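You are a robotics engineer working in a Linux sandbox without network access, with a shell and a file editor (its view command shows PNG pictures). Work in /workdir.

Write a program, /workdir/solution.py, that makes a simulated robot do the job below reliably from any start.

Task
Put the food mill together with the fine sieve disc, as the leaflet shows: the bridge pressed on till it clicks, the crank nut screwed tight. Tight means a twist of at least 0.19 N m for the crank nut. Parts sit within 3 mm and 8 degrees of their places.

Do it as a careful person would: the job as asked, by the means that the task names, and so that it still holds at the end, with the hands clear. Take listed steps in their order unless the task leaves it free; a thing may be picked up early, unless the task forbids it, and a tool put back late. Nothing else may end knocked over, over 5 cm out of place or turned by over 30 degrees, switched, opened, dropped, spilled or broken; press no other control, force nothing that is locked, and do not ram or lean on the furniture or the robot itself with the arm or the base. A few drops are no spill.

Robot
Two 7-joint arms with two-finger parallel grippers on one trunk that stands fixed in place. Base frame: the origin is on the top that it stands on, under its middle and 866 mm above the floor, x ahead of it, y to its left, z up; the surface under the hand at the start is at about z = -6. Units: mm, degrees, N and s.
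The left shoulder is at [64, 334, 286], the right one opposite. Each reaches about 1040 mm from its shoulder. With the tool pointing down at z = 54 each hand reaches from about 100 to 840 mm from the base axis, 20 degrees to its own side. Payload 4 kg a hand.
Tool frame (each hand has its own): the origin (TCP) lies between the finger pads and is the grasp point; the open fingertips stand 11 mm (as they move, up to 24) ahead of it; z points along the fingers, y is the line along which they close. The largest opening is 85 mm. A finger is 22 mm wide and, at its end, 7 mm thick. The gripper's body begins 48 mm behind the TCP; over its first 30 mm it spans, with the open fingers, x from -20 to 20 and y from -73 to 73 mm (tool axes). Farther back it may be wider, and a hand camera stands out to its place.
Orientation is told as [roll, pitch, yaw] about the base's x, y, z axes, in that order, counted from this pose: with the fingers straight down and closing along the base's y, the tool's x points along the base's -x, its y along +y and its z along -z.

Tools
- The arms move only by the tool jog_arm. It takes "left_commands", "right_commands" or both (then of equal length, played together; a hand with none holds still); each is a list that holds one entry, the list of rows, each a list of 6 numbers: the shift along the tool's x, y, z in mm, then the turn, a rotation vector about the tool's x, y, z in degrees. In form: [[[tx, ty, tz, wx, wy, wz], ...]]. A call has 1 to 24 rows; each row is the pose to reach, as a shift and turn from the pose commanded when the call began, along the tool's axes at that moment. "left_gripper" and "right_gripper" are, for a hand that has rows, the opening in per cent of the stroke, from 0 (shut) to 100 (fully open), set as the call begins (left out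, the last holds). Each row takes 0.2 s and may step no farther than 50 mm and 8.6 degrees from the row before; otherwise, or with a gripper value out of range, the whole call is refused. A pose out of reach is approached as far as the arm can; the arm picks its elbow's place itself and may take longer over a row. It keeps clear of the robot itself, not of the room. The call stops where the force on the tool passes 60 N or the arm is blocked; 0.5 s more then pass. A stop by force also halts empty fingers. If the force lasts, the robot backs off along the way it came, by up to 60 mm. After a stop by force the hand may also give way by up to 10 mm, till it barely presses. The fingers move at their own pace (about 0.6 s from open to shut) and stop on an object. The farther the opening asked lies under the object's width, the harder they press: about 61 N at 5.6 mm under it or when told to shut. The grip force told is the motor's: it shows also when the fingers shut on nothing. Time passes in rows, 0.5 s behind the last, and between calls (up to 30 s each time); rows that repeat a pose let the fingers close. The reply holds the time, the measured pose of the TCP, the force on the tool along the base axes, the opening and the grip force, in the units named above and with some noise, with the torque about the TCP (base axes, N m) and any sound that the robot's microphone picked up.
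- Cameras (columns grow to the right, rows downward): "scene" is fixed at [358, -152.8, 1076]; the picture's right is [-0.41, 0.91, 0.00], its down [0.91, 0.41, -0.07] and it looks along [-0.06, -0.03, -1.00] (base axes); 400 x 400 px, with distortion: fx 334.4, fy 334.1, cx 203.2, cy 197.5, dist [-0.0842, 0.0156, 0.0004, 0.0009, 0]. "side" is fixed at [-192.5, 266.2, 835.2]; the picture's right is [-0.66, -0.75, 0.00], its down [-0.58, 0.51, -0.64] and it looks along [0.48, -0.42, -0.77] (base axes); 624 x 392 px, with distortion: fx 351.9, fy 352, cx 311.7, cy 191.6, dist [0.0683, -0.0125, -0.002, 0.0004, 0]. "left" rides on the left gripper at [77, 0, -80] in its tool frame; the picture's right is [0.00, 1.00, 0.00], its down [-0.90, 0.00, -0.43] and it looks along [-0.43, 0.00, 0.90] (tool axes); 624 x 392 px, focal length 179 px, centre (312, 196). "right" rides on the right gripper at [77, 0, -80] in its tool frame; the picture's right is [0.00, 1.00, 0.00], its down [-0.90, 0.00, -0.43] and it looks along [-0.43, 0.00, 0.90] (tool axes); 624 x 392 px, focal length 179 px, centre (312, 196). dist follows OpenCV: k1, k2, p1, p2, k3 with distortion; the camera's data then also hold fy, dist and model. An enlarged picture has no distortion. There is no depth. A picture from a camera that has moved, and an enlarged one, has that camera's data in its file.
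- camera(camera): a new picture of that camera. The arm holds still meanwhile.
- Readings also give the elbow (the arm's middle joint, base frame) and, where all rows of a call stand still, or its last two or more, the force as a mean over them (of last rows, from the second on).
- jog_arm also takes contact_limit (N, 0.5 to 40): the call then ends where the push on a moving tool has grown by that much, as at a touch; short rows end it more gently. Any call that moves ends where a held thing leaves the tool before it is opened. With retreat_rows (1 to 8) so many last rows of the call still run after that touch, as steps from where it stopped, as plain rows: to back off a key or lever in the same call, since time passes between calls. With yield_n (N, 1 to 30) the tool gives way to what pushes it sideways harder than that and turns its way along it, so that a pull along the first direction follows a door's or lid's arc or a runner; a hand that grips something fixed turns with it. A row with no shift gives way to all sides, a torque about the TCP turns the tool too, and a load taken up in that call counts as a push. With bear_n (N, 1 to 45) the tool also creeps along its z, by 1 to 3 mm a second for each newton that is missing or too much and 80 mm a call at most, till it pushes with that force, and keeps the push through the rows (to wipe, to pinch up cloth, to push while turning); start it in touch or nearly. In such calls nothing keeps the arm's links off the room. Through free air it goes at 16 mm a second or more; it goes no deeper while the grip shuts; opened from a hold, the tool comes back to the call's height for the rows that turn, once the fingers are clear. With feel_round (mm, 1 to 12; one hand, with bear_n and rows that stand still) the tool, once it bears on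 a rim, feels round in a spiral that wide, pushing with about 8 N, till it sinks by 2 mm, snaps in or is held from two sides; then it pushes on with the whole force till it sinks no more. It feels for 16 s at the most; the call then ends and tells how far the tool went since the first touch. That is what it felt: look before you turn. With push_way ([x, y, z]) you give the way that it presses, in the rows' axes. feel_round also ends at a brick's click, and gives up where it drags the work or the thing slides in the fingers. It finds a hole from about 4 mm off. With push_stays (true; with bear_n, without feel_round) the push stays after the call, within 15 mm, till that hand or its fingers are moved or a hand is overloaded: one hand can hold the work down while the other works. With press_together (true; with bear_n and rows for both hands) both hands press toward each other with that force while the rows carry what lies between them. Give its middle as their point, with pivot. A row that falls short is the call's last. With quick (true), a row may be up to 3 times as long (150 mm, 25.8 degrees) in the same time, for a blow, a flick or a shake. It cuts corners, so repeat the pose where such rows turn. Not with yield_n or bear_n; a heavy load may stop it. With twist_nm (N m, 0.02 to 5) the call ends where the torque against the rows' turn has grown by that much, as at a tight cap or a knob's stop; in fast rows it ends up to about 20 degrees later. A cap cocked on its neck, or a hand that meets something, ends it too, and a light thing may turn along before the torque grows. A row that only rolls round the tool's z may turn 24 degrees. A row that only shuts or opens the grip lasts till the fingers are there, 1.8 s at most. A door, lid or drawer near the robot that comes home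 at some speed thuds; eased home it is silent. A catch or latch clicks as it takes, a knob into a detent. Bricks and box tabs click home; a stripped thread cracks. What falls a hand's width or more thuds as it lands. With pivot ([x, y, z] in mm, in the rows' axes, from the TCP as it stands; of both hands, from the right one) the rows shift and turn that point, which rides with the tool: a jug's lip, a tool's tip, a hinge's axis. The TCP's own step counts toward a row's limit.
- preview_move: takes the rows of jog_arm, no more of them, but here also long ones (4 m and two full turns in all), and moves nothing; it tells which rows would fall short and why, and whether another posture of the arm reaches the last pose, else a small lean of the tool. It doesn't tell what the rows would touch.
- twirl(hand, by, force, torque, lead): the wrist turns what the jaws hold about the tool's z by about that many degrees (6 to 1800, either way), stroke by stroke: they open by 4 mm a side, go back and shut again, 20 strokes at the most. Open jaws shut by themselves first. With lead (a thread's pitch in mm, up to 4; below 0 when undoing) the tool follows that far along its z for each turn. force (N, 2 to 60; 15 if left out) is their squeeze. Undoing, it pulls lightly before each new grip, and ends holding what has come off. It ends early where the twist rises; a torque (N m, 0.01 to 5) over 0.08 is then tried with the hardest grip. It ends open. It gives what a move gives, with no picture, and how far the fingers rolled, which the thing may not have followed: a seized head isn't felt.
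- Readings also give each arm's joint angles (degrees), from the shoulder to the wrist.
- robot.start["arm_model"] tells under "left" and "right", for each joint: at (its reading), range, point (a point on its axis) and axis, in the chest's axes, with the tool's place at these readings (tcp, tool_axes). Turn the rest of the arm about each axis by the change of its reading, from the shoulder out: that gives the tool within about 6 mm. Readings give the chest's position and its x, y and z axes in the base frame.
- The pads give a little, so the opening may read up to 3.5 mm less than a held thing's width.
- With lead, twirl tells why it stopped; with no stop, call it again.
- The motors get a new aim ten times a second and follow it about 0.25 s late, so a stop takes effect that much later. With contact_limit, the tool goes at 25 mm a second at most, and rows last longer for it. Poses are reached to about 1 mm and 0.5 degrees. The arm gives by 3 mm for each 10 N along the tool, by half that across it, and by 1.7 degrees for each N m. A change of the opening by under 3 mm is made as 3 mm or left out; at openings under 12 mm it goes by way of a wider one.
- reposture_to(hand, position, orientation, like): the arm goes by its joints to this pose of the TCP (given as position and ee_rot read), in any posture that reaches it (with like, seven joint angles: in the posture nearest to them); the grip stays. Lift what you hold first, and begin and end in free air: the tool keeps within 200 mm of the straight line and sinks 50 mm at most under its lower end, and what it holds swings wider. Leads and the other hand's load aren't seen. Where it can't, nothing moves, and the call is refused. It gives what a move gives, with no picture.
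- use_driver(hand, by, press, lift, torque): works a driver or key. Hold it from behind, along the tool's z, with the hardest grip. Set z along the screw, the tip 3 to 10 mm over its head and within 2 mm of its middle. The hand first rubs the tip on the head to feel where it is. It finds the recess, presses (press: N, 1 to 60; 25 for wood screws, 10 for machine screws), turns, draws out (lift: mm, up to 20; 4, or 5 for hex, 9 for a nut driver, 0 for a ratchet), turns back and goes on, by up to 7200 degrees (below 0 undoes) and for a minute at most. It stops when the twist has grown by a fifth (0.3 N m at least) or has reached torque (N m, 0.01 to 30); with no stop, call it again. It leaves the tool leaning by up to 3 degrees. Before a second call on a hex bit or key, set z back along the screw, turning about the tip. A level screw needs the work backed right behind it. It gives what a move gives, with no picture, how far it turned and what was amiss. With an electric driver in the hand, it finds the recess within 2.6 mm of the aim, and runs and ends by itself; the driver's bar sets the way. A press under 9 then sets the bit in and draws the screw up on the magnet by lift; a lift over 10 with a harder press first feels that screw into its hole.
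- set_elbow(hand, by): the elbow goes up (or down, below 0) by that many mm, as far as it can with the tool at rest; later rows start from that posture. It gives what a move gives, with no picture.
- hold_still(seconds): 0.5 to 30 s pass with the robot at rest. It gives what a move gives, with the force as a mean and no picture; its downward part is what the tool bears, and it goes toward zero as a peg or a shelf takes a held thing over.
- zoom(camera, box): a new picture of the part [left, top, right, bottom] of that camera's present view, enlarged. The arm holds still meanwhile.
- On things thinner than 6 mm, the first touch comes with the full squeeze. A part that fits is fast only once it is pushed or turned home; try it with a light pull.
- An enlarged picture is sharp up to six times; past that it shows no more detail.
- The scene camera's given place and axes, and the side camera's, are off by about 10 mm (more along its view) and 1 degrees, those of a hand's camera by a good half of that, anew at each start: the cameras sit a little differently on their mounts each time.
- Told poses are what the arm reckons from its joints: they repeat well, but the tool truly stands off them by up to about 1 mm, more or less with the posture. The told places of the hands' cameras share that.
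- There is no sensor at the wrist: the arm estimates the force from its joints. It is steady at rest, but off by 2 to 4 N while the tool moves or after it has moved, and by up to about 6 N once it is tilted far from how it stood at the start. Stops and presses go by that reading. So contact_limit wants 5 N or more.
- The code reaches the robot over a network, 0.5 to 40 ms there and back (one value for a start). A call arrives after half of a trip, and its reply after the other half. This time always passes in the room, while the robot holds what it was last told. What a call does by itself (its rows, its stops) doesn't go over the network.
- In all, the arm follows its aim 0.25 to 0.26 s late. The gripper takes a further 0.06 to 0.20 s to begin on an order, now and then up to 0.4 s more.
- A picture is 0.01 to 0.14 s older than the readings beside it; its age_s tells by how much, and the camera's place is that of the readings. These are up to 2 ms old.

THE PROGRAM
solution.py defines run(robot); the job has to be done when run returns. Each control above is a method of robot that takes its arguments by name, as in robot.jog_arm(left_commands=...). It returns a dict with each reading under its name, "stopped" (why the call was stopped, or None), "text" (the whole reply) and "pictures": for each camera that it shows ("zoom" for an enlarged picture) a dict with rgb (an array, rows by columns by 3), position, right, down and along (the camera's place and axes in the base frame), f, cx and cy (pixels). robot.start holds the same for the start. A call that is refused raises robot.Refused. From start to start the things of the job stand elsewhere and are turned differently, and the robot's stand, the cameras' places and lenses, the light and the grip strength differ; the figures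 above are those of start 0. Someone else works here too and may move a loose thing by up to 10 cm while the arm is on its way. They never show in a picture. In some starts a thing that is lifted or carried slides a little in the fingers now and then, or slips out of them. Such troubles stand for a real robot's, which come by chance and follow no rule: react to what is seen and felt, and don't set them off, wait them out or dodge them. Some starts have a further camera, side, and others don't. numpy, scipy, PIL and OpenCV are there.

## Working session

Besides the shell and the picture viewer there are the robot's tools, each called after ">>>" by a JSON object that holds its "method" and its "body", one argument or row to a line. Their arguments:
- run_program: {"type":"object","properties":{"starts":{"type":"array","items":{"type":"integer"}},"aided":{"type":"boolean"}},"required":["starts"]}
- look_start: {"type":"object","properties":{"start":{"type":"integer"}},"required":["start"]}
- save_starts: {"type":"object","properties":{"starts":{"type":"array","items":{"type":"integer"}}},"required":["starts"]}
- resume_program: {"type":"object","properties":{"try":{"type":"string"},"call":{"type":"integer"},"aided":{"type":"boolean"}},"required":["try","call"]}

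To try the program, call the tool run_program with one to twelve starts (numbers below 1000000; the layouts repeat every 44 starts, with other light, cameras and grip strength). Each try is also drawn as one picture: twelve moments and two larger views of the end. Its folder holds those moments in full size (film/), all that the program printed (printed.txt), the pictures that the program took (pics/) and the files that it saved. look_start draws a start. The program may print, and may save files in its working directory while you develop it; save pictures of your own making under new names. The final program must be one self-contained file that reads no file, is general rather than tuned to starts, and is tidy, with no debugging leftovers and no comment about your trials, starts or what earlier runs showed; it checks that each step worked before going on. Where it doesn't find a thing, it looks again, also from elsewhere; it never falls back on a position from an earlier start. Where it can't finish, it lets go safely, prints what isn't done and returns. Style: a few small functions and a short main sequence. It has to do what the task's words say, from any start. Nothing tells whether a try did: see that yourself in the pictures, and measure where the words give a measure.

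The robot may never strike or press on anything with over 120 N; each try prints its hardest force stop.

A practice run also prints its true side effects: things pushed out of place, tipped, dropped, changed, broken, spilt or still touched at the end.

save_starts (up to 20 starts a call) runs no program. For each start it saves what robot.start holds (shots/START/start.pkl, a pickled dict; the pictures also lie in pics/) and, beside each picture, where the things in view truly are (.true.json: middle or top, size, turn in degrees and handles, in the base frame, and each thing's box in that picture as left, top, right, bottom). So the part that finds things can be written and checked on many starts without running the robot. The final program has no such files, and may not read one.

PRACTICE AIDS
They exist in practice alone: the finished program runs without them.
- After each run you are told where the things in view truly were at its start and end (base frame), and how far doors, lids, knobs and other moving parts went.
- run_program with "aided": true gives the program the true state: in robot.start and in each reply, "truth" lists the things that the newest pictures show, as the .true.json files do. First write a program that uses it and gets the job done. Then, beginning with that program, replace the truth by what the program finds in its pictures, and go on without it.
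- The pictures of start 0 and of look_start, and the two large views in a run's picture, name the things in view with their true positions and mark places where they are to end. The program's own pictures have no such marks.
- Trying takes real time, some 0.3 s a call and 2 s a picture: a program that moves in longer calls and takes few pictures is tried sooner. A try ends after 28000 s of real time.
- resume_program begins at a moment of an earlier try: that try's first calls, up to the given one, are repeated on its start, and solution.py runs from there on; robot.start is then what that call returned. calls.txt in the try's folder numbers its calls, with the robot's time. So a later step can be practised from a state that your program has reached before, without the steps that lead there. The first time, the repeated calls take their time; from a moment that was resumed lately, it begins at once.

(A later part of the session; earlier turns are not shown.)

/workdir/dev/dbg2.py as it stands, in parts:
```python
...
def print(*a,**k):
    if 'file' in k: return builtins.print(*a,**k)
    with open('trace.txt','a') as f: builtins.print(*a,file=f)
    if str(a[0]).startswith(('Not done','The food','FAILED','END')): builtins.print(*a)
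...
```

>>> {"method": "run_program", "body": {
  "starts": [106,126,92,113,103,111]
}}

```text
start 106: the program ran to its end; ended at 1301 s after 638 calls; force stops 0; side effects: none; picture: runs/039_start106/film.png
truly, at the start (base frame, mm): food mill pan middle [339.0, 66.0, 48.0], turned -104.0 degrees; fine sieve disc middle [297.0, 275.0, 21.0], turned -173.0 degrees; mill paddle middle [255.0, -111.0, 55.0], turned -85.0 degrees; mill crank middle [258.0, -244.0, 35.0], turned -105.0 degrees; mill bridge middle [357.0, -205.0, 20.0], turned -105.0 degrees; crank nut middle [106.0, -220.0, 6.0], turned -58.0 degrees; food mill leaflet middle [569.0, -121.0, 126.0], turned -104.0 degrees; nutcracker lever middle [708.0, 141.0, 192.0], turned to -0.0 degrees (shut 0.0, open 62.0); food mill right board middle [279.0, -184.0, 14.0], turned -105.0 degrees; hazelnut cup middle [182.0, -383.0, 31.0], turned -134.0 degrees; food mill left board middle [408.0, 343.0, -1.0], turned -102.0 degrees
truly, at the end (base frame, mm): food mill pan middle [334.0, 68.0, 48.0], turned -105.0 degrees; fine sieve disc middle [375.0, 57.0, 36.0], turned 73.0 degrees; mill paddle middle [387.0, 54.0, 72.0], turned -104.0 degrees; mill crank middle [408.0, 53.0, 120.0], turned -8.0 degrees; mill bridge middle [376.0, 57.0, 94.0], turned -105.0 degrees; crank nut middle [378.0, 57.0, 118.0], turned -154.0 degrees; juice glass middle [395.0, 537.0, 36.0], turned 76.0 degrees; muesli bowl middle [345.0, -552.0, 21.0], turned 76.0 degrees; oat flaker crank middle [566.0, -637.0, 91.0], turned to 0.0 degrees (shut 0.0, open 360.0); oat cup middle [145.0, -538.0, 31.0], turned -134.0 degrees; raclette pan middle [361.0, 752.0, 5.0], turned -14.0 degrees;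 hazelnut cup middle [182.0, -383.0, 31.0], turned -134.0 degrees; raclette pan middle [456.0, 729.0, 5.0], turned -14.0 degrees; coarse sieve disc middle [479.0, 380.0, 21.0], turned -102.0 degrees; food mill left board middle [408.0, 343.0, -1.0], turned -102.0 degrees
truly, parts that move: nutcracker lever turns from 0 (shut) to 62 (open) degrees: -0 at the start, -0 to -0 on the way, -0 at the end; oat flaker crank turns from 0 (shut) to 360 (open) degrees: 0 at the start, 0 to 0 on the way, 0 at the end; citrus press lever turns from 0 (shut) to 65 (open) degrees: -0 at the start, -0 to -0 on the way, -0 at the end
The food mill is put together.

start 126: the program ran to its end; ended at 1671 s after 616 calls; force stops 0; side effects: none; picture: runs/039_start126/film.png
truly, at the start (base frame, mm): food mill pan middle [332.0, 159.0, 44.0], turned -92.0 degrees; fine sieve disc middle [233.0, 417.0, 18.0], turned -58.0 degrees; mill paddle middle [319.0, -92.0, 44.0], turned 78.0 degrees; mill crank middle [284.0, -179.0, 32.0], turned -96.0 degrees; mill bridge middle [377.0, -126.0, 17.0], turned -96.0 degrees; crank nut middle [136.0, -174.0, 3.0], turned 61.0 degrees; nutcracker lever middle [681.0, 273.0, 217.0], turned to -0.0 degrees (shut 0.0, open 62.0); nutcracker middle [647.0, 276.0, 32.0], turned -96.0 degrees; food mill leaflet middle [569.0, -8.0, 124.0], turned -96.0 degrees; citrus press lever middle [711.0, 521.0, 338.0], turned to -0.0 degrees (shut 0.0, open 65.0); food mill left board middle [348.0, 423.0, -3.0], turned -96.0 degrees; coarse sieve disc middle [419.0, 473.0, 18.0], turned -96.0 degrees; food mill right board middle [295.0, -118.0, 12.0], turned -96.0 degrees; citrus press middle [670.0, 525.0, 93.0], turned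 -96.0 degrees; nut mill crank middle [680.0, -139.0, 88.0], turned to 0.0 degrees (shut 0.0, open 360.0); hazelnut cup middle [227.0, -319.0, 29.0], turned -126.0 degrees
truly, at the end (base frame, mm): food mill pan middle [332.0, 159.0, 44.0], turned -92.0 degrees; fine sieve disc middle [375.0, 158.0, 33.0], turned 139.0 degrees; mill paddle middle [375.0, 168.0, 68.0], turned -1.0 degrees; mill crank middle [375.0, 188.0, 115.0], turned 88.0 degrees; mill bridge middle [375.0, 158.0, 90.0], turned 88.0 degrees; crank nut middle [136.0, -174.0, 3.0], turned 61.0 degrees; juice glass middle [308.0, 621.0, 35.0], turned 84.0 degrees; oat cup middle [211.0, -479.0, 29.0], turned -126.0 degrees; muesli bowl middle [411.0, -464.0, 19.0], turned 84.0 degrees; coarse sieve disc middle [419.0, 473.0, 18.0], turned -96.0 degrees; citrus press lever middle [711.0, 521.0, 338.0], turned to -0.0 degrees (shut 0.0, open 65.0); food mill left board middle [348.0, 423.0, -3.0], turned -96.0 degrees; oat flaker crank middle [642.0, -517.0, 88.0], turned to 0.0 degrees (shut 0.0, open 360.0); hazelnut cup middle [227.0, -319.0, 29.0], turned -126.0 degrees
truly, parts that move: nutcracker lever turns from 0 (shut) to 62 (open) degrees: -0 at the start, -0 to -0 on the way, -0 at the end; citrus press lever turns from 0 (shut) to 65 (open) degrees: -0 at the start, -0 to -0 on the way, -0 at the end; nut mill crank turns from 0 (shut) to 360 (open) degrees: 0 at the start, 0 to 0 on the way, 0 at the end; oat flaker crank turns from 0 (shut) to 360 (open) degrees: 0 at the start, 0 to 0 on the way, 0 at the end
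put on the crank nut: no hand can take it as it lies
put on the crank nut: no hand can take it as it lies
put on the crank nut: no hand can take it as it lies
put on the crank nut: no hand can take it as it lies
put on the crank nut: no hand can take it as it lies
put on the crank nut: no hand can take it as it lies
put on the crank nut: no hand can take it as it lies
put on the crank nut: no hand can take it as it lies
put on the crank nut: no hand can take it as it lies
put on the crank nut: no hand can take it as it lies
put on the crank nut: no hand can take it as it lies
put on the crank nut: no hand can take it as it lies
put on the crank nut: no hand can take it as it lies
put on the crank nut: no hand can take it as it lies
Not done: put on the crank nut; screw the crank nut tight; turn the crank away from the handle

start 92: the program ran to its end; ended at 1951 s after 791 calls; force stops 0; side effects: none; picture: runs/039_start92/film.png
truly, at the start (base frame, mm): food mill pan middle [279.0, 198.0, 54.0], turned -95.0 degrees; fine sieve disc middle [199.0, 395.0, 26.0], turned -114.0 degrees; mill paddle middle [300.0, -11.0, 52.0], turned 160.0 degrees; mill crank middle [269.0, -141.0, 39.0], turned -92.0 degrees; mill bridge middle [364.0, -81.0, 23.0], turned -92.0 degrees; crank nut middle [107.0, -181.0, 5.0], turned -177.0 degrees; nutcracker lever middle [635.0, 336.0, 210.0], turned to -0.0 degrees (shut 0.0, open 62.0); food mill leaflet middle [549.0, 49.0, 131.0], turned -93.0 degrees; food mill right board middle [276.0, -77.0, 18.0], turned -92.0 degrees; food mill left board middle [298.0, 466.0, 4.0], turned -92.0 degrees; citrus press lever middle [652.0, 586.0, 339.0], turned to -0.0 degrees (shut 0.0, open 65.0);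 coarse sieve disc middle [357.0, 519.0, 26.0], turned -92.0 degrees; nutcracker middle [603.0, 337.0, 36.0], turned -92.0 degrees; hazelnut cup middle [220.0, -282.0, 36.0], turned -122.0 degrees
truly, at the end (base frame, mm): food mill pan middle [279.0, 198.0, 54.0], turned -95.0 degrees; fine sieve disc middle [324.0, 194.0, 42.0], turned 157.0 degrees; mill paddle middle [324.0, 206.0, 79.0], turned 1.0 degrees; mill crank middle [325.0, 227.0, 129.0], turned 89.0 degrees; mill bridge middle [324.0, 194.0, 101.0], turned 85.0 degrees; crank nut middle [353.0, 153.0, 5.0], turned -64.0 degrees; citrus press lever middle [652.0, 586.0, 339.0], turned to -0.0 degrees (shut 0.0, open 65.0); juice glass middle [245.0, 661.0, 41.0], turned 88.0 degrees; coarse sieve disc middle [357.0, 519.0, 26.0], turned -92.0 degrees; oat cup middle [214.0, -442.0, 36.0], turned -122.0 degrees; food mill left board middle [298.0, 466.0, 4.0], turned -92.0 degrees; muesli bowl middle [413.0, -416.0, 24.0], turned 88.0 degrees; nutcracker lever middle [635.0, 336.0, 210.0], turned to -0.0 degrees (shut 0.0, open 62.0); oat flaker crank middle [647.0, -455.0, 95.0], turned to 0.0 degrees (shut 0.0, open 360.0)
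truly, parts that move: nutcracker lever turns from 0 (shut) to 62 (open) degrees: -0 at the start, -0 to -0 on the way, -0 at the end; citrus press lever turns from 0 (shut) to 65 (open) degrees: -0 at the start, -0 to -0 on the way, -0 at the end; oat flaker crank turns from 0 (shut) to 360 (open) degrees: 0 at the start, 0 to 0 on the way, 0 at the end; salad spinner crank turns from 0 (shut) to 360 (open) degrees: -0 at the start, -0 to -0 on the way, -0 at the end
put in the fine sieve disc: it slides in the fingers
put on the crank nut: it slipped out of the fingers
put on the crank nut: the crank nut is nowhere to be seen
put on the crank nut: the crank nut is nowhere to be seen
Not done: put on the crank nut; screw the crank nut tight; turn the crank away from the handle

start 113: the program ran to its end; ended at 2007 s after 775 calls; force stops 0; side effects: none; picture: runs/039_start113/film.png
truly, at the start (base frame, mm): food mill pan middle [354.0, 102.0, 53.0], turned -104.0 degrees; fine sieve disc middle [297.0, 290.0, 25.0], turned 162.0 degrees; mill paddle middle [279.0, -82.0, 53.0], turned -40.0 degrees; mill crank middle [250.0, -201.0, 39.0], turned -104.0 degrees; mill bridge middle [355.0, -165.0, 23.0], turned -104.0 degrees; crank nut middle [107.0, -114.0, 8.0], turned -151.0 degrees; food mill leaflet middle [579.0, -101.0, 130.0], turned -110.0 degrees; food mill right board middle [269.0, -144.0, 17.0], turned -104.0 degrees; nutcracker lever middle [720.0, 169.0, 199.0], turned to -0.0 degrees (shut 0.0, open 62.0); hazelnut cup middle [189.0, -350.0, 35.0], turned -134.0 degrees; food mill left board middle [420.0, 366.0, 3.0], turned -104.0 degrees
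truly, at the end (base frame, mm): food mill pan middle [354.0, 102.0, 53.0], turned -104.0 degrees; fine sieve disc middle [398.0, 91.0, 41.0], turned 50.0 degrees; mill paddle middle [398.0, 103.0, 78.0], turned 0.0 degrees; mill crank middle [397.0, 123.0, 128.0], turned 90.0 degrees; mill bridge middle [398.0, 91.0, 101.0], turned 75.0 degrees; crank nut middle [107.0, -114.0, 8.0], turned -151.0 degrees; juice glass middle [409.0, 568.0, 40.0], turned 76.0 degrees; muesli bowl middle [350.0, -521.0, 24.0], turned 76.0 degrees; oat flaker crank middle [570.0, -608.0, 95.0], turned to 0.0 degrees (shut 0.0, open 360.0); oat cup middle [149.0, -505.0, 35.0], turned -134.0 degrees; raclette pan middle [378.0, 783.0, 9.0], turned -14.0 degrees; hazelnut cup middle [189.0, -350.0, 35.0], turned -134.0 degrees; coarse sieve disc middle [492.0, 403.0, 25.0], turned -104.0 degrees; food mill left board middle [420.0, 366.0, 3.0], turned -104.0 degrees; raclette pan middle [472.0, 759.0, 9.0], turned -14.0 degrees; raclette cheese slice middle [280.0, 838.0, 6.0]
truly, parts that move: nutcracker lever turns from 0 (shut) to 62 (open) degrees: -0 at the start, -0 to -0 on the way, -0 at the end; oat flaker crank turns from 0 (shut) to 360 (open) degrees: 0 at the start, 0 to 0 on the way, 0 at the end; citrus press lever turns from 0 (shut) to 65 (open) degrees: -0 at the start, -0 to -0 on the way, -0 at the end
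put in the paddle: it slipped out of the fingers
put on the crank nut: the right hand did not get to its place
put on the crank nut: the right hand did not get to its place
put on the crank nut: the right hand did not get to its place
put on the crank nut: the right hand did not get to its place
put on the crank nut: the right hand did not get to its place
put on the crank nut: the right hand did not get to its place
put on the crank nut: the right hand did not get to its place
put on the crank nut: the right hand did not get to its place
put on the crank nut: the right hand did not get to its place
put on the crank nut: the right hand did not get to its place
put on the crank nut: the right hand did not get to its place
put on the crank nut: the right hand did not get to its place
put on the crank nut: the right hand did not get to its place
put on the crank nut: the right hand did not get to its place
Not done: put on the crank nut; screw the crank nut tight; turn the crank away from the handle

start 103: the program ran to its end; ended at 1208 s after 586 calls; force stops 0; side effects: none; picture: runs/039_start103/film.png
truly, at the start (base frame, mm): food mill pan middle [376.0, 126.0, 44.0], turned -101.0 degrees; fine sieve disc middle [287.0, 345.0, 18.0], turned 141.0 degrees; mill paddle middle [323.0, -112.0, 45.0], turned 81.0 degrees; mill crank middle [316.0, -193.0, 34.0], turned -98.0 degrees; mill bridge middle [417.0, -145.0, 18.0], turned -98.0 degrees; crank nut middle [202.0, -127.0, 11.0], turned 56.0 degrees; nut mill crank middle [714.0, -170.0, 89.0], turned to 0.0 degrees (shut 0.0, open 360.0); food mill leaflet middle [602.0, -28.0, 124.0], turned -98.0 degrees; food mill right board middle [330.0, -132.0, 13.0], turned -98.0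 degrees; hazelnut cup middle [253.0, -330.0, 29.0], turned -128.0 degrees; muesli bowl middle [431.0, -483.0, 21.0], turned 82.0 degrees; oat flaker crank middle [660.0, -546.0, 89.0], turned to 0.0 degrees (shut 0.0, open 360.0); nutcracker lever middle [728.0, 242.0, 197.0], turned to -0.0 degrees (shut 0.0, open 62.0); oat cup middle [230.0, -489.0, 29.0], turned -128.0 degrees
truly, at the end (base frame, mm): food mill pan middle [374.0, 129.0, 44.0], turned -102.0 degrees; fine sieve disc middle [415.0, 120.0, 33.0], turned 71.0 degrees; mill paddle middle [427.0, 117.0, 68.0], turned -104.0 degrees; mill crank middle [447.0, 115.0, 116.0], turned -8.0 degrees; mill bridge middle [416.0, 120.0, 90.0], turned 78.0 degrees; crank nut middle [417.0, 119.0, 113.0], turned 62.0 degrees; juice glass middle [375.0, 606.0, 36.0], turned 82.0 degrees; oat cup middle [230.0, -489.0, 29.0], turned -128.0 degrees; muesli bowl middle [431.0, -483.0, 21.0], turned 82.0 degrees; coarse sieve disc middle [476.0, 453.0, 18.0], turned -98.0 degrees; food mill left board middle [407.0, 406.0, -3.0], turned -98.0 degrees; hazelnut cup middle [253.0, -330.0, 29.0], turned -128.0 degrees; oat flaker crank middle [660.0, -546.0, 89.0], turned to 0.0 degrees (shut 0.0, open 360.0); raclette pan middle [321.0, 817.0, 3.0], turned -8.0 degrees
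truly, parts that move: nut mill crank turns from 0 (shut) to 360 (open) degrees: 0 at the start, 0 to 0 on the way, 0 at the end; oat flaker crank turns from 0 (shut) to 360 (open) degrees: 0 at the start, 0 to 0 on the way, 0 at the end; nutcracker lever turns from 0 (shut) to 62 (open) degrees: -0 at the start, -0 to -0 on the way, -0 at the end
The food mill is put together.

start 111: the program ran to its end; ended at 1150 s after 590 calls; force stops 0; side effects: none; picture: runs/039_start111/film.png
truly, at the start (base frame, mm): food mill pan middle [382.0, 146.0, 44.0], turned -99.0 degrees; fine sieve disc middle [318.0, 422.0, 19.0], turned -10.0 degrees; mill paddle middle [307.0, -54.0, 52.0], turned -78.0 degrees; mill crank middle [326.0, -183.0, 33.0], turned -98.0 degrees; mill bridge middle [419.0, -134.0, 18.0], turned -98.0 degrees; crank nut middle [205.0, -149.0, 10.0], turned 24.0 degrees; nutcracker lever middle [735.0, 253.0, 195.0], turned to -0.0 degrees (shut 0.0, open 62.0); food mill right board middle [340.0, -123.0, 12.0], turned -98.0 degrees; food mill leaflet middle [627.0, -24.0, 125.0], turned -98.0 degrees; food mill left board middle [403.0, 421.0, -2.0], turned -99.0 degrees; hazelnut cup middle [264.0, -321.0, 30.0], turned -128.0 degrees; coarse sieve disc middle [468.0, 467.0, 19.0], turned -99.0 degrees; nutcracker middle [705.0, 257.0, 28.0], turned -98.0 degrees; muesli bowl middle [442.0, -474.0, 22.0], turned 82.0 degrees
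truly, at the end (base frame, mm): food mill pan middle [379.0, 144.0, 44.0], turned -95.0 degrees; fine sieve disc middle [421.0, 140.0, 33.0], turned 65.0 degrees; mill paddle middle [433.0, 140.0, 68.0], turned -93.0 degrees; mill crank middle [453.0, 142.0, 115.0], turned 3.0 degrees; mill bridge middle [422.0, 141.0, 90.0], turned 85.0 degrees; crank nut middle [423.0, 140.0, 113.0], turned -109.0 degrees; juice glass middle [382.0, 615.0, 33.0], turned 82.0 degrees; oat cup middle [241.0, -480.0, 30.0], turned -128.0 degrees; muesli bowl middle [442.0, -474.0, 22.0], turned 82.0 degrees; coarse sieve disc middle [468.0, 467.0, 19.0], turned -99.0 degrees; food mill left board middle [403.0, 421.0, -2.0], turned -99.0 degrees; hazelnut cup middle [264.0, -321.0, 30.0], turned -128.0 degrees
truly, parts that move: nutcracker lever turns from 0 (shut) to 62 (open) degrees: -0 at the start, -0 to -0 on the way, -0 at the end; citrus press lever turns from 0 (shut) to 65 (open) degrees: -0 at the start, -0 to -0 on the way, -0 at the end; oat flaker crank turns from 0 (shut) to 360 (open) degrees: 0 at the start, 0 to 0 on the way, 0 at the end
put in the fine sieve disc: it slides in the fingers
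The food mill is put together.
```

```bash
cd /workdir && ls runs/039_start126 runs/039_start113; wc -l runs/039_start113/calls.txt; sed -n '395,470p' runs/039_start113/calls.txt | cut -c1-260
```

```text
runs/039_start113:
calls.txt
film
film.png
pics
printed.txt
solution.py

runs/039_start126:
calls.txt
film
film.png
pics
printed.txt
solution.py
775 runs/039_start113/calls.txt
395 884.5 s jog_arm
396 885.5 s jog_arm
397 889.0 s jog_arm
398 889.9 s jog_arm
399 889.9 s zoom
400 894.3 s jog_arm
401 895.2 s jog_arm
402 895.3 s zoom
403 900.0 s jog_arm
404 903.4 s jog_arm
405 904.3 s jog_arm
406 904.3 s zoom
407 928.0 s jog_arm
408 929.0 s jog_arm
409 929.0 s zoom
410 934.5 s jog_arm
411 936.7 s jog_arm
412 941.3 s jog_arm
413 942.3 s jog_arm
414 942.3 s zoom
415 946.9 s jog_arm
416 951.6 s jog_arm
417 952.5 s jog_arm
418 957.3 s jog_arm
419 958.0 s jog_arm
420 959.7 s reposture_to
421 964.5 s jog_arm
422 965.4 s jog_arm
423 966.1 s jog_arm
424 971.4 s jog_arm
425 972.1 s jog_arm
426 975.6 s jog_arm
427 976.5 s jog_arm
428 976.6 s zoom
429 981.0 s jog_arm
430 981.9 s jog_arm
431 981.9 s zoom
432 986.7 s jog_arm
433 990.0 s jog_arm
434 991.0 s jog_arm
435 991.0 s zoom
436 1014.0 s jog_arm
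437 1014.9 s jog_arm
438 1014.9 s zoom
439 1020.5 s jog_arm
440 1022.6 s jog_arm
441 1027.3 s jog_arm
442 1028.2 s jog_arm
443 1028.2 s zoom
444 1033.0 s jog_arm
445 1037.9 s jog_arm
446 1038.8 s jog_arm
447 1043.6 s jog_arm
448 1044.3 s jog_arm
449 1046.1 s reposture_to
450 1051.0 s jog_arm
451 1051.9 s jog_arm
452 1052.6 s jog_arm
453 1057.9 s jog_arm
454 1058.7 s jog_arm
455 1061.6 s jog_arm
456 1062.5 s jog_arm
457 1062.5 s zoom
458 1066.9 s jog_arm
459 1067.8 s jog_arm
460 1067.9 s zoom
461 1072.7 s jog_arm
462 1076.0 s jog_arm
463 1076.9 s jog_arm
464 1077.0 s zoom
465 1101.6 s jog_arm
466 1102.6 s jog_arm
467 1102.6 s zoom
468 1107.4 s jog_arm
469 1109.5 s jog_arm
470 1114.2 s jog_arm
```

```bash
cd /workdir && ls runs/039_start126/pics | tail -30; ls runs/039_start126/pics | wc -l; cat dev/dbg.py dev/dbg2.py; cat dev/res.py; cat dev/off.py; cat tmp/p2.py
```

```text
607_zoom.json
607_zoom.png
611_zoom.json
611_zoom.png
614_zoom.json
614_zoom.png
617_zoom.json
617_zoom.png
621_zoom.json
621_zoom.png
627_zoom.json
627_zoom.png
632_zoom.json
632_zoom.png
637_zoom.json
637_zoom.png
640_zoom.json
640_zoom.png
643_zoom.json
643_zoom.png
647_zoom.json
647_zoom.png
653_zoom.json
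653_zoom.png
658_zoom.json
658_zoom.png
662_zoom.json
662_zoom.png
666_zoom.json
666_zoom.png
302

# ---- debugging aids (dev only)
import pickle, time
np.set_printoptions(precision=2, suppress=True, linewidth=200)
DATA=[]; LAST={}
def show(A,tag=''):
    r=LAST['reply']
    extra=[l for l in r['text'].split('\n') if not l.startswith(('left_','right_','chest','time_s')) and 'joints allow' not in l]
    print('  ',tag,A.side[0],r['time_s'],A.tool[:3,3],r[A.side+'_ee_rot'],'w',A.gap,r[A.side+'_gripper_force'],'F',A.force,*extra)
def truth(r): return {t['name']:t for t in r.get('truth',[])}
def overlay(view,items,name):
    im=view.rgb[...,::-1].copy()
    for shape,T,others in items:
        _,s,a=view.outline(shape,T,others); m=abs(view.misses(s,a,2.5))<1.5
        for q,o in zip(np.round(s).astype(int),m): cv2.circle(im,(int(q[0]),int(q[1])),0,(0,255,0) if o else (255,0,255),-1)
    im=im[::-1,::-1].copy()
    if name:
        LAST['n']=LAST.get('n',0)+1; cv2.imwrite('ov%03d_%s.png'%(LAST['n'],name),im)
    return im
def resumed(robot):
    st=robot.hold_still(seconds=0.5); st['pictures']={}
    for k in ('left','right'): st['pictures'].update(robot.camera(camera=k)['pictures'])
    class Rb:
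        start=st
        def __getattr__(self,n): return getattr(robot,n)
    rb=Rb(); return Arm(rb,'left'),Arm(rb,'right')
def snapshot(A,name,box=(200,130,424,270)):
    v=A.zoom(box); overlay(v,[],name)
def tr(robot,names=('crank nut','mill crank','mill paddle','food mill pan'),cam='right'):
    t=truth(robot.camera(camera=cam)); print('      TR',*[(n[-5:],t[n]['centre'],t[n]['yaw'],t[n].get('tilt')) for n in names if n in t])
class Ears:
    def __init__(s,r): s.r=r; s.start=r.start; s.Refused=r.Refused
    def __getattr__(s,n):
        def f(**k):
            o=getattr(s.r,n)(**k)
            for l in o['text'].split('\n'):
                if 'heard' in l or 'reach' in l: print('   >>>',n,o.get('time_s'),l[:150])
            return o
        return f

_note=Arm.note
def _n(self,reply): LAST['reply']=reply; return _note(self,reply)
Arm.note=_n
_rep=Arm.reposture
def _r(self,T):
    if T is self.berth: return _rep(self,T)
    print('   REPOSTURE',self.side,'from',self.polar(self.tool),'to',self.polar(T),'joints',self.joints,'want',self.posture(T[None])); show(self); _rep(self,T)
Arm.reposture=_r

# ---- tracing (dev only)
import traceback,builtins
def print(*a,**k):
    if 'file' in k: return builtins.print(*a,**k)
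    with open('trace.txt','a') as f: builtins.print(*a,file=f)
    if str(a[0]).startswith(('Not done','The food','FAILED','END')): builtins.print(*a)
def fmt(T): return '%s up%s h%.1f'%(T[:3,3].round(1),(T[:2,2]*57.3).round(1) if T[2,2]>.9 else T[:3,2].round(2),heading(T))
def now(): return '[%5.0f #%d]'%(LAST['reply']['time_s'],LAST.get('calls',0))
def nameof(shape): return next((k for k,v in LAST['scene'].shapes.items() if v is shape),'?')
def wrap(owner,name,after=None,before=None):
    f=owner[name] if isinstance(owner,dict) else getattr(owner,name)
    def g(*a,**k):
        if before: before(*a,**k)
        r=f(*a,**k)
        if after: after(r,*a,**k)
        return r
    if isinstance(owner,dict): owner[name]=g
    else: setattr(owner,name,g)
G_=globals()
class Count:
    def __init__(s,r): s.r=r; s.start=r.start; s.Refused=r.Refused
    def __getattr__(s,n):
        def f(**k):
            LAST['calls']=LAST.get('calls',0)+1
            try: o=getattr(s.r,n)(**k)
            except s.Refused as e: LAST['calls']-=1; print('   >>> REFUSED',now(),n,e); raise
            with open('log.txt','a') as f: print('#%d'%LAST['calls'],n,{a:((len(b[0]),np.round(b[0][-1],1).tolist()) if 'commands' in a else b) for a,b in k.items()},'|',' | '.join(l for l in o['text'].split('\n') if not l.startswith(('chest',)) and 'elbow' not in l),file=f)
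            for l in o['text'].split('\n'):
                if 'heard' in l or 'reach' in l or ('stopped' in l and 'as much as was asked' not in l) or 'feel_round' in k and not l.startswith(('left_','right_','chest','time_s')): print('   >>>',now(),n,k.get('bear_n',''),l[:170])
            if o.get('truth'): LAST['truth']={**LAST.get('truth',{}),**truth(o)}
            return o
        return f
def _scene(r,self,robot): LAST['scene']=self
wrap(Scene,'__init__',_scene)
def _view(r,v,arm,picture):
    v.no=LAST.get('calls',0); sc=LAST.get('scene')
    if picture: pickle.dump({**picture,'rgb':cv2.imencode('.webp',picture['rgb'],[cv2.IMWRITE_WEBP_QUALITY,101])[1]},open('v%04d.pkl'%v.no,'wb'))
    if sc:
        with open('views.pkl','ab') as f: pickle.dump(dict(no=v.no,side=arm.side,gap=arm.gap,mount=arm.mount,told=arm.told_mount,load=[(nameof(s),T) for s,T in arm.load],scale=sc.scale,at=dict(sc.at),fitted=list(sc.fitted),by=[x.name for x in traceback.extract_stack()[-9:] if x.name!='g']),f)
wrap(View,'__init__',_view)
def _fit(r,views,shape,T,spread,others=()):
    by=[x.name for x in traceback.extract_stack()[:-1] if x.name not in('g','<listcomp>')][-1].replace('survey_mill','review')
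    LAST['fit']=(views,shape,r,others)
    if by in('sightings','<genexpr>'): return
    LAST['sc']=r[1]
    with open('fits.pkl','ab') as f: pickle.dump(dict(nos=[v.no for v in views],by=by,name=nameof(shape),T0=T,T=r[0],score=r[1],spread=spread),f)
    print('   fit',now(),by,nameof(shape),'%.2f'%r[1],fmt(r[0]),'d',as_six(inv(T)@r[0]).round(1))
    if by!='review' or nameof(shape) not in LAST['scene'].fitted[:-1]:
        cv2.imwrite('ov%03d_%s_%s.jpg'%(views[-1].no,by,nameof(shape)),np.hstack([overlay(v,[(shape,r[0],others)],None) for v in views]))
wrap(G_,'fit',_fit); wrap(G_,'track',_fit)
wrap(Scene,'likeliest',lambda r,s,f,*c:print(now(),'sightings',[(np.int32(T[:3,3]).tolist(),round(float(next(a for a,b in f if b is T)),2)) for T in r]))
wrap(Scene,'measure',lambda r,s,n,g:print(now(),'measure',n,r,*([[round(float(blackness(v,LAST['fit'][2][0][:3]@(0,0,7,1))),2) for v in LAST['fit'][0]]] if n=='nut' else [[count_holes(v,LAST['fit'][2][0],s.shapes[n].radius) for v in LAST['fit'][0]]] if n=='disc' else [])))
wrap(Scene,'calibrate',lambda r,s,a,f,g:print(now(),'calibrate',a.side,r,'scale %.3f'%s.scale,'table %.1f'%s.table,'mount',as_six(inv(a.told_mount)@a.mount),fmt(s.at['pan']) if r else '',np.array([match([v],hand_shape(v.gap),v.tool) for v in f])))
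wrap(G_,'choose',lambda R,s,n:[print(now(),'plan',n,r.where==SEAT,(r.arm.side,r.grip[:3,3].round(1),'lean %.0f/%.0f cost %.1f'%(lean_of(s.at[n]@r.grip),lean_of(r.goal@r.grip),r.cost),fmt(s.at[n]),'->',fmt(r.goal))) for r in R])
wrap(G_,'pick',lambda r,s,n,p:print(now(),'picked',n,p.arm.gap,'of %.1f'%p.width,'slid',as_six(p.grip@p.arm.load[0][1]).round(1)))
wrap(G_,'lower',lambda r,a,goal,e:print(now(),'lowered %.1f'%r,'off',as_six(inv(goal)@a.tool@a.load[0][1]).round(1),'F',a.force))
class Dummy: pass
wrap(G_,'attempt',lambda r,s,t,*a:(print(now(),'STEP',t,r),_view(0,Dummy(),s.right,0)))
wrap(G_,'roll',lambda r,a,d:LAST.__setitem__('rolls',LAST.get('rolls',[])+['%.0f%s'%(a.polar(a.tool)[6],'!' if a.reply['stopped'] else '')]))
wrap(G_,'twist_on_knob',lambda r,s,i:LAST['rolls'].append(':%.3f '%r))
wrap(G_,'stroke',lambda r,s,*i:print(now(),'stroke',r,s.past_snug,''.join(LAST.pop('rolls')),s.right.tool[:3,3],s.right.force))
wrap(G_,'grip_nut',lambda r,s,x:print(now(),'grip_nut',s.right.gap,s.right.tool[:3,3],s.right.force,s.right.joints[6]))
wrap(G_,'cage_knob',lambda r,s:print(now(),'caged',s.left.gap,'lean %.0f'%lean_of(s.left.tool),s.left.joints,r))
def _tr(self,*a): print(now(),'TROUBLE',*a,[x.name for x in traceback.extract_stack()[-9:-1] if x.name!='g']); Exception.__init__(self,*a)
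Trouble.__init__=_tr
if 'run' in G_:
    _run=run
    def run(robot):
        t0=time.process_time(); _run(Count(robot)); print('cpu %.0f'%(time.process_time()-t0))
def undo_test(scene):
    """dev only: measures the twist that it takes to move the nut on and back"""
    review(scene,'nut'); point_crank(scene,crank_heading(scene),12); idle=cage_knob(scene); grip_nut(scene,-100); o=[]
    for k in range(14):
        roll(scene.right,-5); o.append(round(float(twist_on_knob(scene,idle)),3))
    print('UNDO: ',o); LAST.pop('rolls')
    let_go(scene.right); let_go(scene.left)
#!/usr/bin/env python3
"""res.py RUN CALL STEP : build a solution.py that resumes at STEPS[STEP] with the state saved in that run"""
import sys,pickle,subprocess
run,call,step=sys.argv[1],int(sys.argv[2]),int(sys.argv[3])
f=open(f'/workdir/runs/{run}/views.pkl','rb');M={};last=None
try:
    while True:
        d=pickle.load(f)
        if d['no']>call: break
        M[d['side']]=d['mount'].tolist();last=d
except EOFError: pass
fitted=['pan','disc','paddle','bridge',None,'crank','nut'][:step];fitted=[n for n in fitted if n]
code=f'''
def run(robot):
    st=robot.hold_still(seconds=0.5); st['pictures']={{}}
    for k in ('left','right'): st['pictures'].update(robot.camera(camera=k)['pictures'])
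    robot.start=st; LAST['calls']+={call}
    scene=Scene(robot);M={M}
    for a in scene.arms: a.mount=np.array(M[a.side])
    scene.scale={last['scale']};scene.shapes=mill_shapes(scene.scale);scene.fitted={fitted}
    scene.at={{k:np.array(v) for k,v in { {k:v.tolist() for k,v in last['at'].items()} }.items()}}
    scene.table=scene.at['pan'][2,3]-100.3*scene.scale
    scene.focus=min(scene.arms,key=lambda a:a.tool[2,3]).tool[:3,3]
    for t,s in STEPS[{step}:{sys.argv[4] if len(sys.argv)>4 else ''}]:
        if not attempt(scene,t,s): print('FAILED',t);return
    print('END')
'''
open('/workdir/tmp/resmain.py','w').write(code)
subprocess.run('bash /workdir/dev/mk.sh dev/g_main.py $EXTRA tmp/resmain.py',shell=True)
"""offline harness"""
import sys,json,glob,os,pickle
sys.path.insert(0,'/workdir/dev')
from mont import mont
for _f in ('a_base','b_shapes','c_vision','d_arm','dbg'): exec(open(f'/workdir/dev/{_f}.py').read())
class FakeRobot:
    def __init__(s,st): s.start=pickle.load(open(f'/workdir/shots/{st}/start.pkl','rb'))
def pic(f):
    j=json.load(open(f[:-4]+'.json')); j['rgb']=cv2.imread(f)[...,::-1].copy(); return j
def true(st):
    d={}
    for f in glob.glob(f'/workdir/shots/{st}/pics/*.true.json'):
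        j=json.load(open(f))
        for t in j.get('things',j.get('truth')): d[t['name']]=t
    return d
FULL={'pan':('food mill pan',(0,-44.7,-44.1)),'disc':('fine sieve disc',(0,0,16)),'paddle':('mill paddle',(0,12.3,37)),'bridge':('mill bridge',(0,0,4)),'crank':('mill crank',(32,0,22.4)),'nut':('crank nut',(0,0,7))}
def trueposes(st):
    t=true(st);s=t['food mill pan']['size'][0]/208
    return s,{n:pose(t[f]['centre'])@turn(Z,t[f]['yaw'])@pose(-s*np.array(c)) for n,(f,c) in FULL.items()}
for _f in ('e_scene','f_task','g_main'): exec(open(f'/workdir/dev/{_f}.py').read())
class Obj: pass
def run_log(run):
    f=open(f'/workdir/runs/{run}/views.pkl','rb');L=[]
    try:
        while True: L.append(pickle.load(f))
    except EOFError: return L
TOLD=Arm(FakeRobot(0),'left').told_mount
def run_views(run,a=0,b=99999,late_mount=True):
    """views of a run by call number"""
    L=[d for d in run_log(run)];V={}
    L0=run_log({'030_start48':'028_start48','031_start37':'028_start37'}.get(run,run))
    last={d['side']:d['mount'] for d in L}
    for d in L:
        f=f"/workdir/runs/{run}/v{d['no']:04d}.pkl"
        if not a<=d['no']<=b or d['no'] in V: continue
        if os.path.exists(f): p=pickle.load(open(f,'rb')); p['rgb']=cv2.imdecode(p['rgb'],1)
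        elif (k:=[e['no'] for e in L].index(d['no']))<len(g:=sorted(glob.glob(f"/workdir/runs/{run}/pics/*_zoom.png"))): p=pic(g[k])
        else: continue
        arm=Obj();arm.side=d['side'];arm.gap=d['gap'];arm.told_mount=d['told'] if 'told' in d else next(e['mount'] for e in L0 if e['side']==d['side']);arm.mount=last[d['side']] if late_mount else d['mount']
        sh=shapes_of(d['scale']) if d['load'] else None;arm.load=[(sh[n],T) for n,T in d['load']]
        V[d['no']]=v=View(arm,p);v.d=d;v.no=d['no']
    return V
shapes_of=lru_cache(None)(mill_shapes)
def scene_of(d):
    s=Scene(FakeRobot(0));s.scale=d['scale'];s.shapes=shapes_of(s.scale);s.at=dict(d['at']);s.fitted=list(d['fitted'])
    if 'pan' in s.at: s.table=s.at['pan'][2,3]-100.3*s.scale
    return s
def fits_of(run):
    f=open(f'/workdir/runs/{run}/fits.pkl','rb');L=[]
    try:
        while True: L.append(pickle.load(f))
    except EOFError: return L
def crop(view,shape,T,size=312,draw=True,r=1.5):
    c=view.pixels(inv(view.camera)@T,shape.middle[None])[0];h=r*shape.radius*view.focal/norm((T-view.camera)[:3,3]);k=size/2/h
    im=cv2.warpAffine(view.rgb[...,::-1].copy(),np.array([[k,0,size/2-k*c[0]],[0,k,size/2-k*c[1]]]),(size,size),flags=cv2.INTER_CUBIC)
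    im=np.uint8(255*(im/255.)**.7)
    if draw:
        for q in (view.edges-c)*k+size/2: cv2.circle(im,(int(round(q[0])),int(round(q[1]))),0,(255,255,0),-1)
        _,s,a=view.outline(shape,T); m=abs(view.misses(s,a,2.5))<1.5
        for q,o in zip((s-c)*k+size/2,m): cv2.circle(im,(int(round(q[0])),int(round(q[1]))),1,(0,255,0) if o else (255,0,255),-1)
    return im
# offline nut plans at the board's edge
exec(open('/workdir/dev/off.py').read())
class V:
  wood=0
  def sample(self,_,p): return (abs(apply(inv(BT),p.reshape(-1,3))[:,:2])>BS/2).any(-1).reshape(p.shape[:-1])
def free_spot(scene,name): return np.r_[300,BT[1,3],scene.table+6]
for st in map(int,sys.argv[1:]):
    s,P=trueposes(st);sc=scene_of(dict(scale=s,at=P,fitted=['pan']));sc.views=[V()];t0=time.time()
    t=true(st);b=t['food mill right board'];BT=pose((*b['centre'][:2],0))@turn(Z,b['yaw']);BS=np.array(b['size'][:2])
    for name in ('disc','paddle','bridge','crank'): sc.at[name]=seats(sc,name)[0];sc.fitted.append(name)
    p=(inv(BT)@np.r_[t['crank nut']['centre'],1])[:2]; k=(abs(p)-BS/2).argmax(); out=np.eye(3)[k]*np.sign(p[k]); p[k]=BS[k]/2*np.sign(p[k])
    E=BT@pose((*p,sc.table))@swing(X,out+1e-6*Y)   # x outward
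    sh=sc.shapes['nut'];r=[]
    for tag,R in dict(flat=pose(),t20=turn(Y,20),t45=turn(Y,45),t65=turn(Y,65),side=turn(Y,90),inw=turn(Y,-90),perp=turn(X,90),diag=turn(Z,35)@turn(Y,90),down=turn(Y,180)).items():
        c=apply(R,sh.corners); c[:,2]-=(lo:=c[:,2].min()); pts=apply(R,np.r_[sh.corners,sh.points]);pts[:,2]-=lo
        dx=-pts[pts[:,2]<12*s,0].min()+.3
        sc.at['nut']=E@pose((dx,0,-lo))@R; sc.at['nut']=sc.at['nut']@turn(Z,90-zyz(sc.at['nut'])[2]+(np.random.rand()*15 if tag in('flat','down') else 0))
        try: r.append(tag+':'+'+'.join('%s%.0f/%.0f%s%s'%(p.arm.side[0],lean_of(sc.at['nut']@p.grip),lean_of(p.goal@p.grip),'F'*int(p.width<20),'' if p.where==SEAT else '>%.0f'%angle(p.goal[:3,2],Z)) for p in choose(sc,'nut')))
        except Trouble: r.append(tag+':NONE')
    print(st,*r,'%.0fs'%(time.time()-t0),flush=True)
```

```bash
cd /workdir && cat dev/mont.py; python3 - <<'E'
import cv2,glob,numpy as np
for st,sl in ((126,slice(-5,None)),(113,slice(-5,None))):
    g=sorted(glob.glob(f'runs/039_start{st}/pics/*_zoom.png'))[sl]
    print(g)
    ims=[cv2.imread(f)[::-1,::-1] for f in g]+[np.zeros((392,624,3),np.uint8)]
    cv2.imwrite(f'tmp/{st}.png',np.vstack([np.hstack(ims[:3]),np.hstack(ims[3:6])]))
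E
```

```text
#!/usr/bin/env python3
"""mont.py out cols files... : montage"""
import sys,cv2,numpy as np,os
def mont(ims,cols,size=(624,392),labels=None):
    out=[]
    for k,i in enumerate(ims):
        s=min(size[0]/i.shape[1],size[1]/i.shape[0]); j=cv2.resize(i,None,fx=s,fy=s,interpolation=cv2.INTER_AREA) if abs(s-1)>1e-3 else i
        c=np.zeros((size[1],size[0],3),np.uint8); j=j[:size[1],:size[0]]; c[:j.shape[0],:j.shape[1]]=j
        if labels: cv2.putText(c,labels[k],(3,14),0,0.45,(0,255,255),1,cv2.LINE_AA)
        out.append(c)
    while len(out)%cols: out.append(out[0]*0)
    return np.vstack([np.hstack(out[i:i+cols]) for i in range(0,len(out),cols)])
if __name__=='__main__':
    ims=[cv2.imread(f) for f in sys.argv[3:]]
    if os.environ.get('FLIP'): ims=[i[::-1,::-1].copy() for i in ims]
    sc=float(os.environ.get('SC',1))
    cv2.imwrite(sys.argv[1],mont(ims,int(sys.argv[2]),(int(624*sc),int(392*sc)),[os.path.basename(f)[:-4] for f in sys.argv[3:]]))
['runs/039_start126/pics/647_zoom.png', 'runs/039_start126/pics/653_zoom.png', 'runs/039_start126/pics/658_zoom.png', 'runs/039_start126/pics/662_zoom.png', 'runs/039_start126/pics/666_zoom.png']
['runs/039_start113/pics/803_zoom.png', 'runs/039_start113/pics/806_zoom.png', 'runs/039_start113/pics/810_zoom.png', 'runs/039_start113/pics/813_zoom.png', 'runs/039_start113/pics/818_zoom.png']
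```

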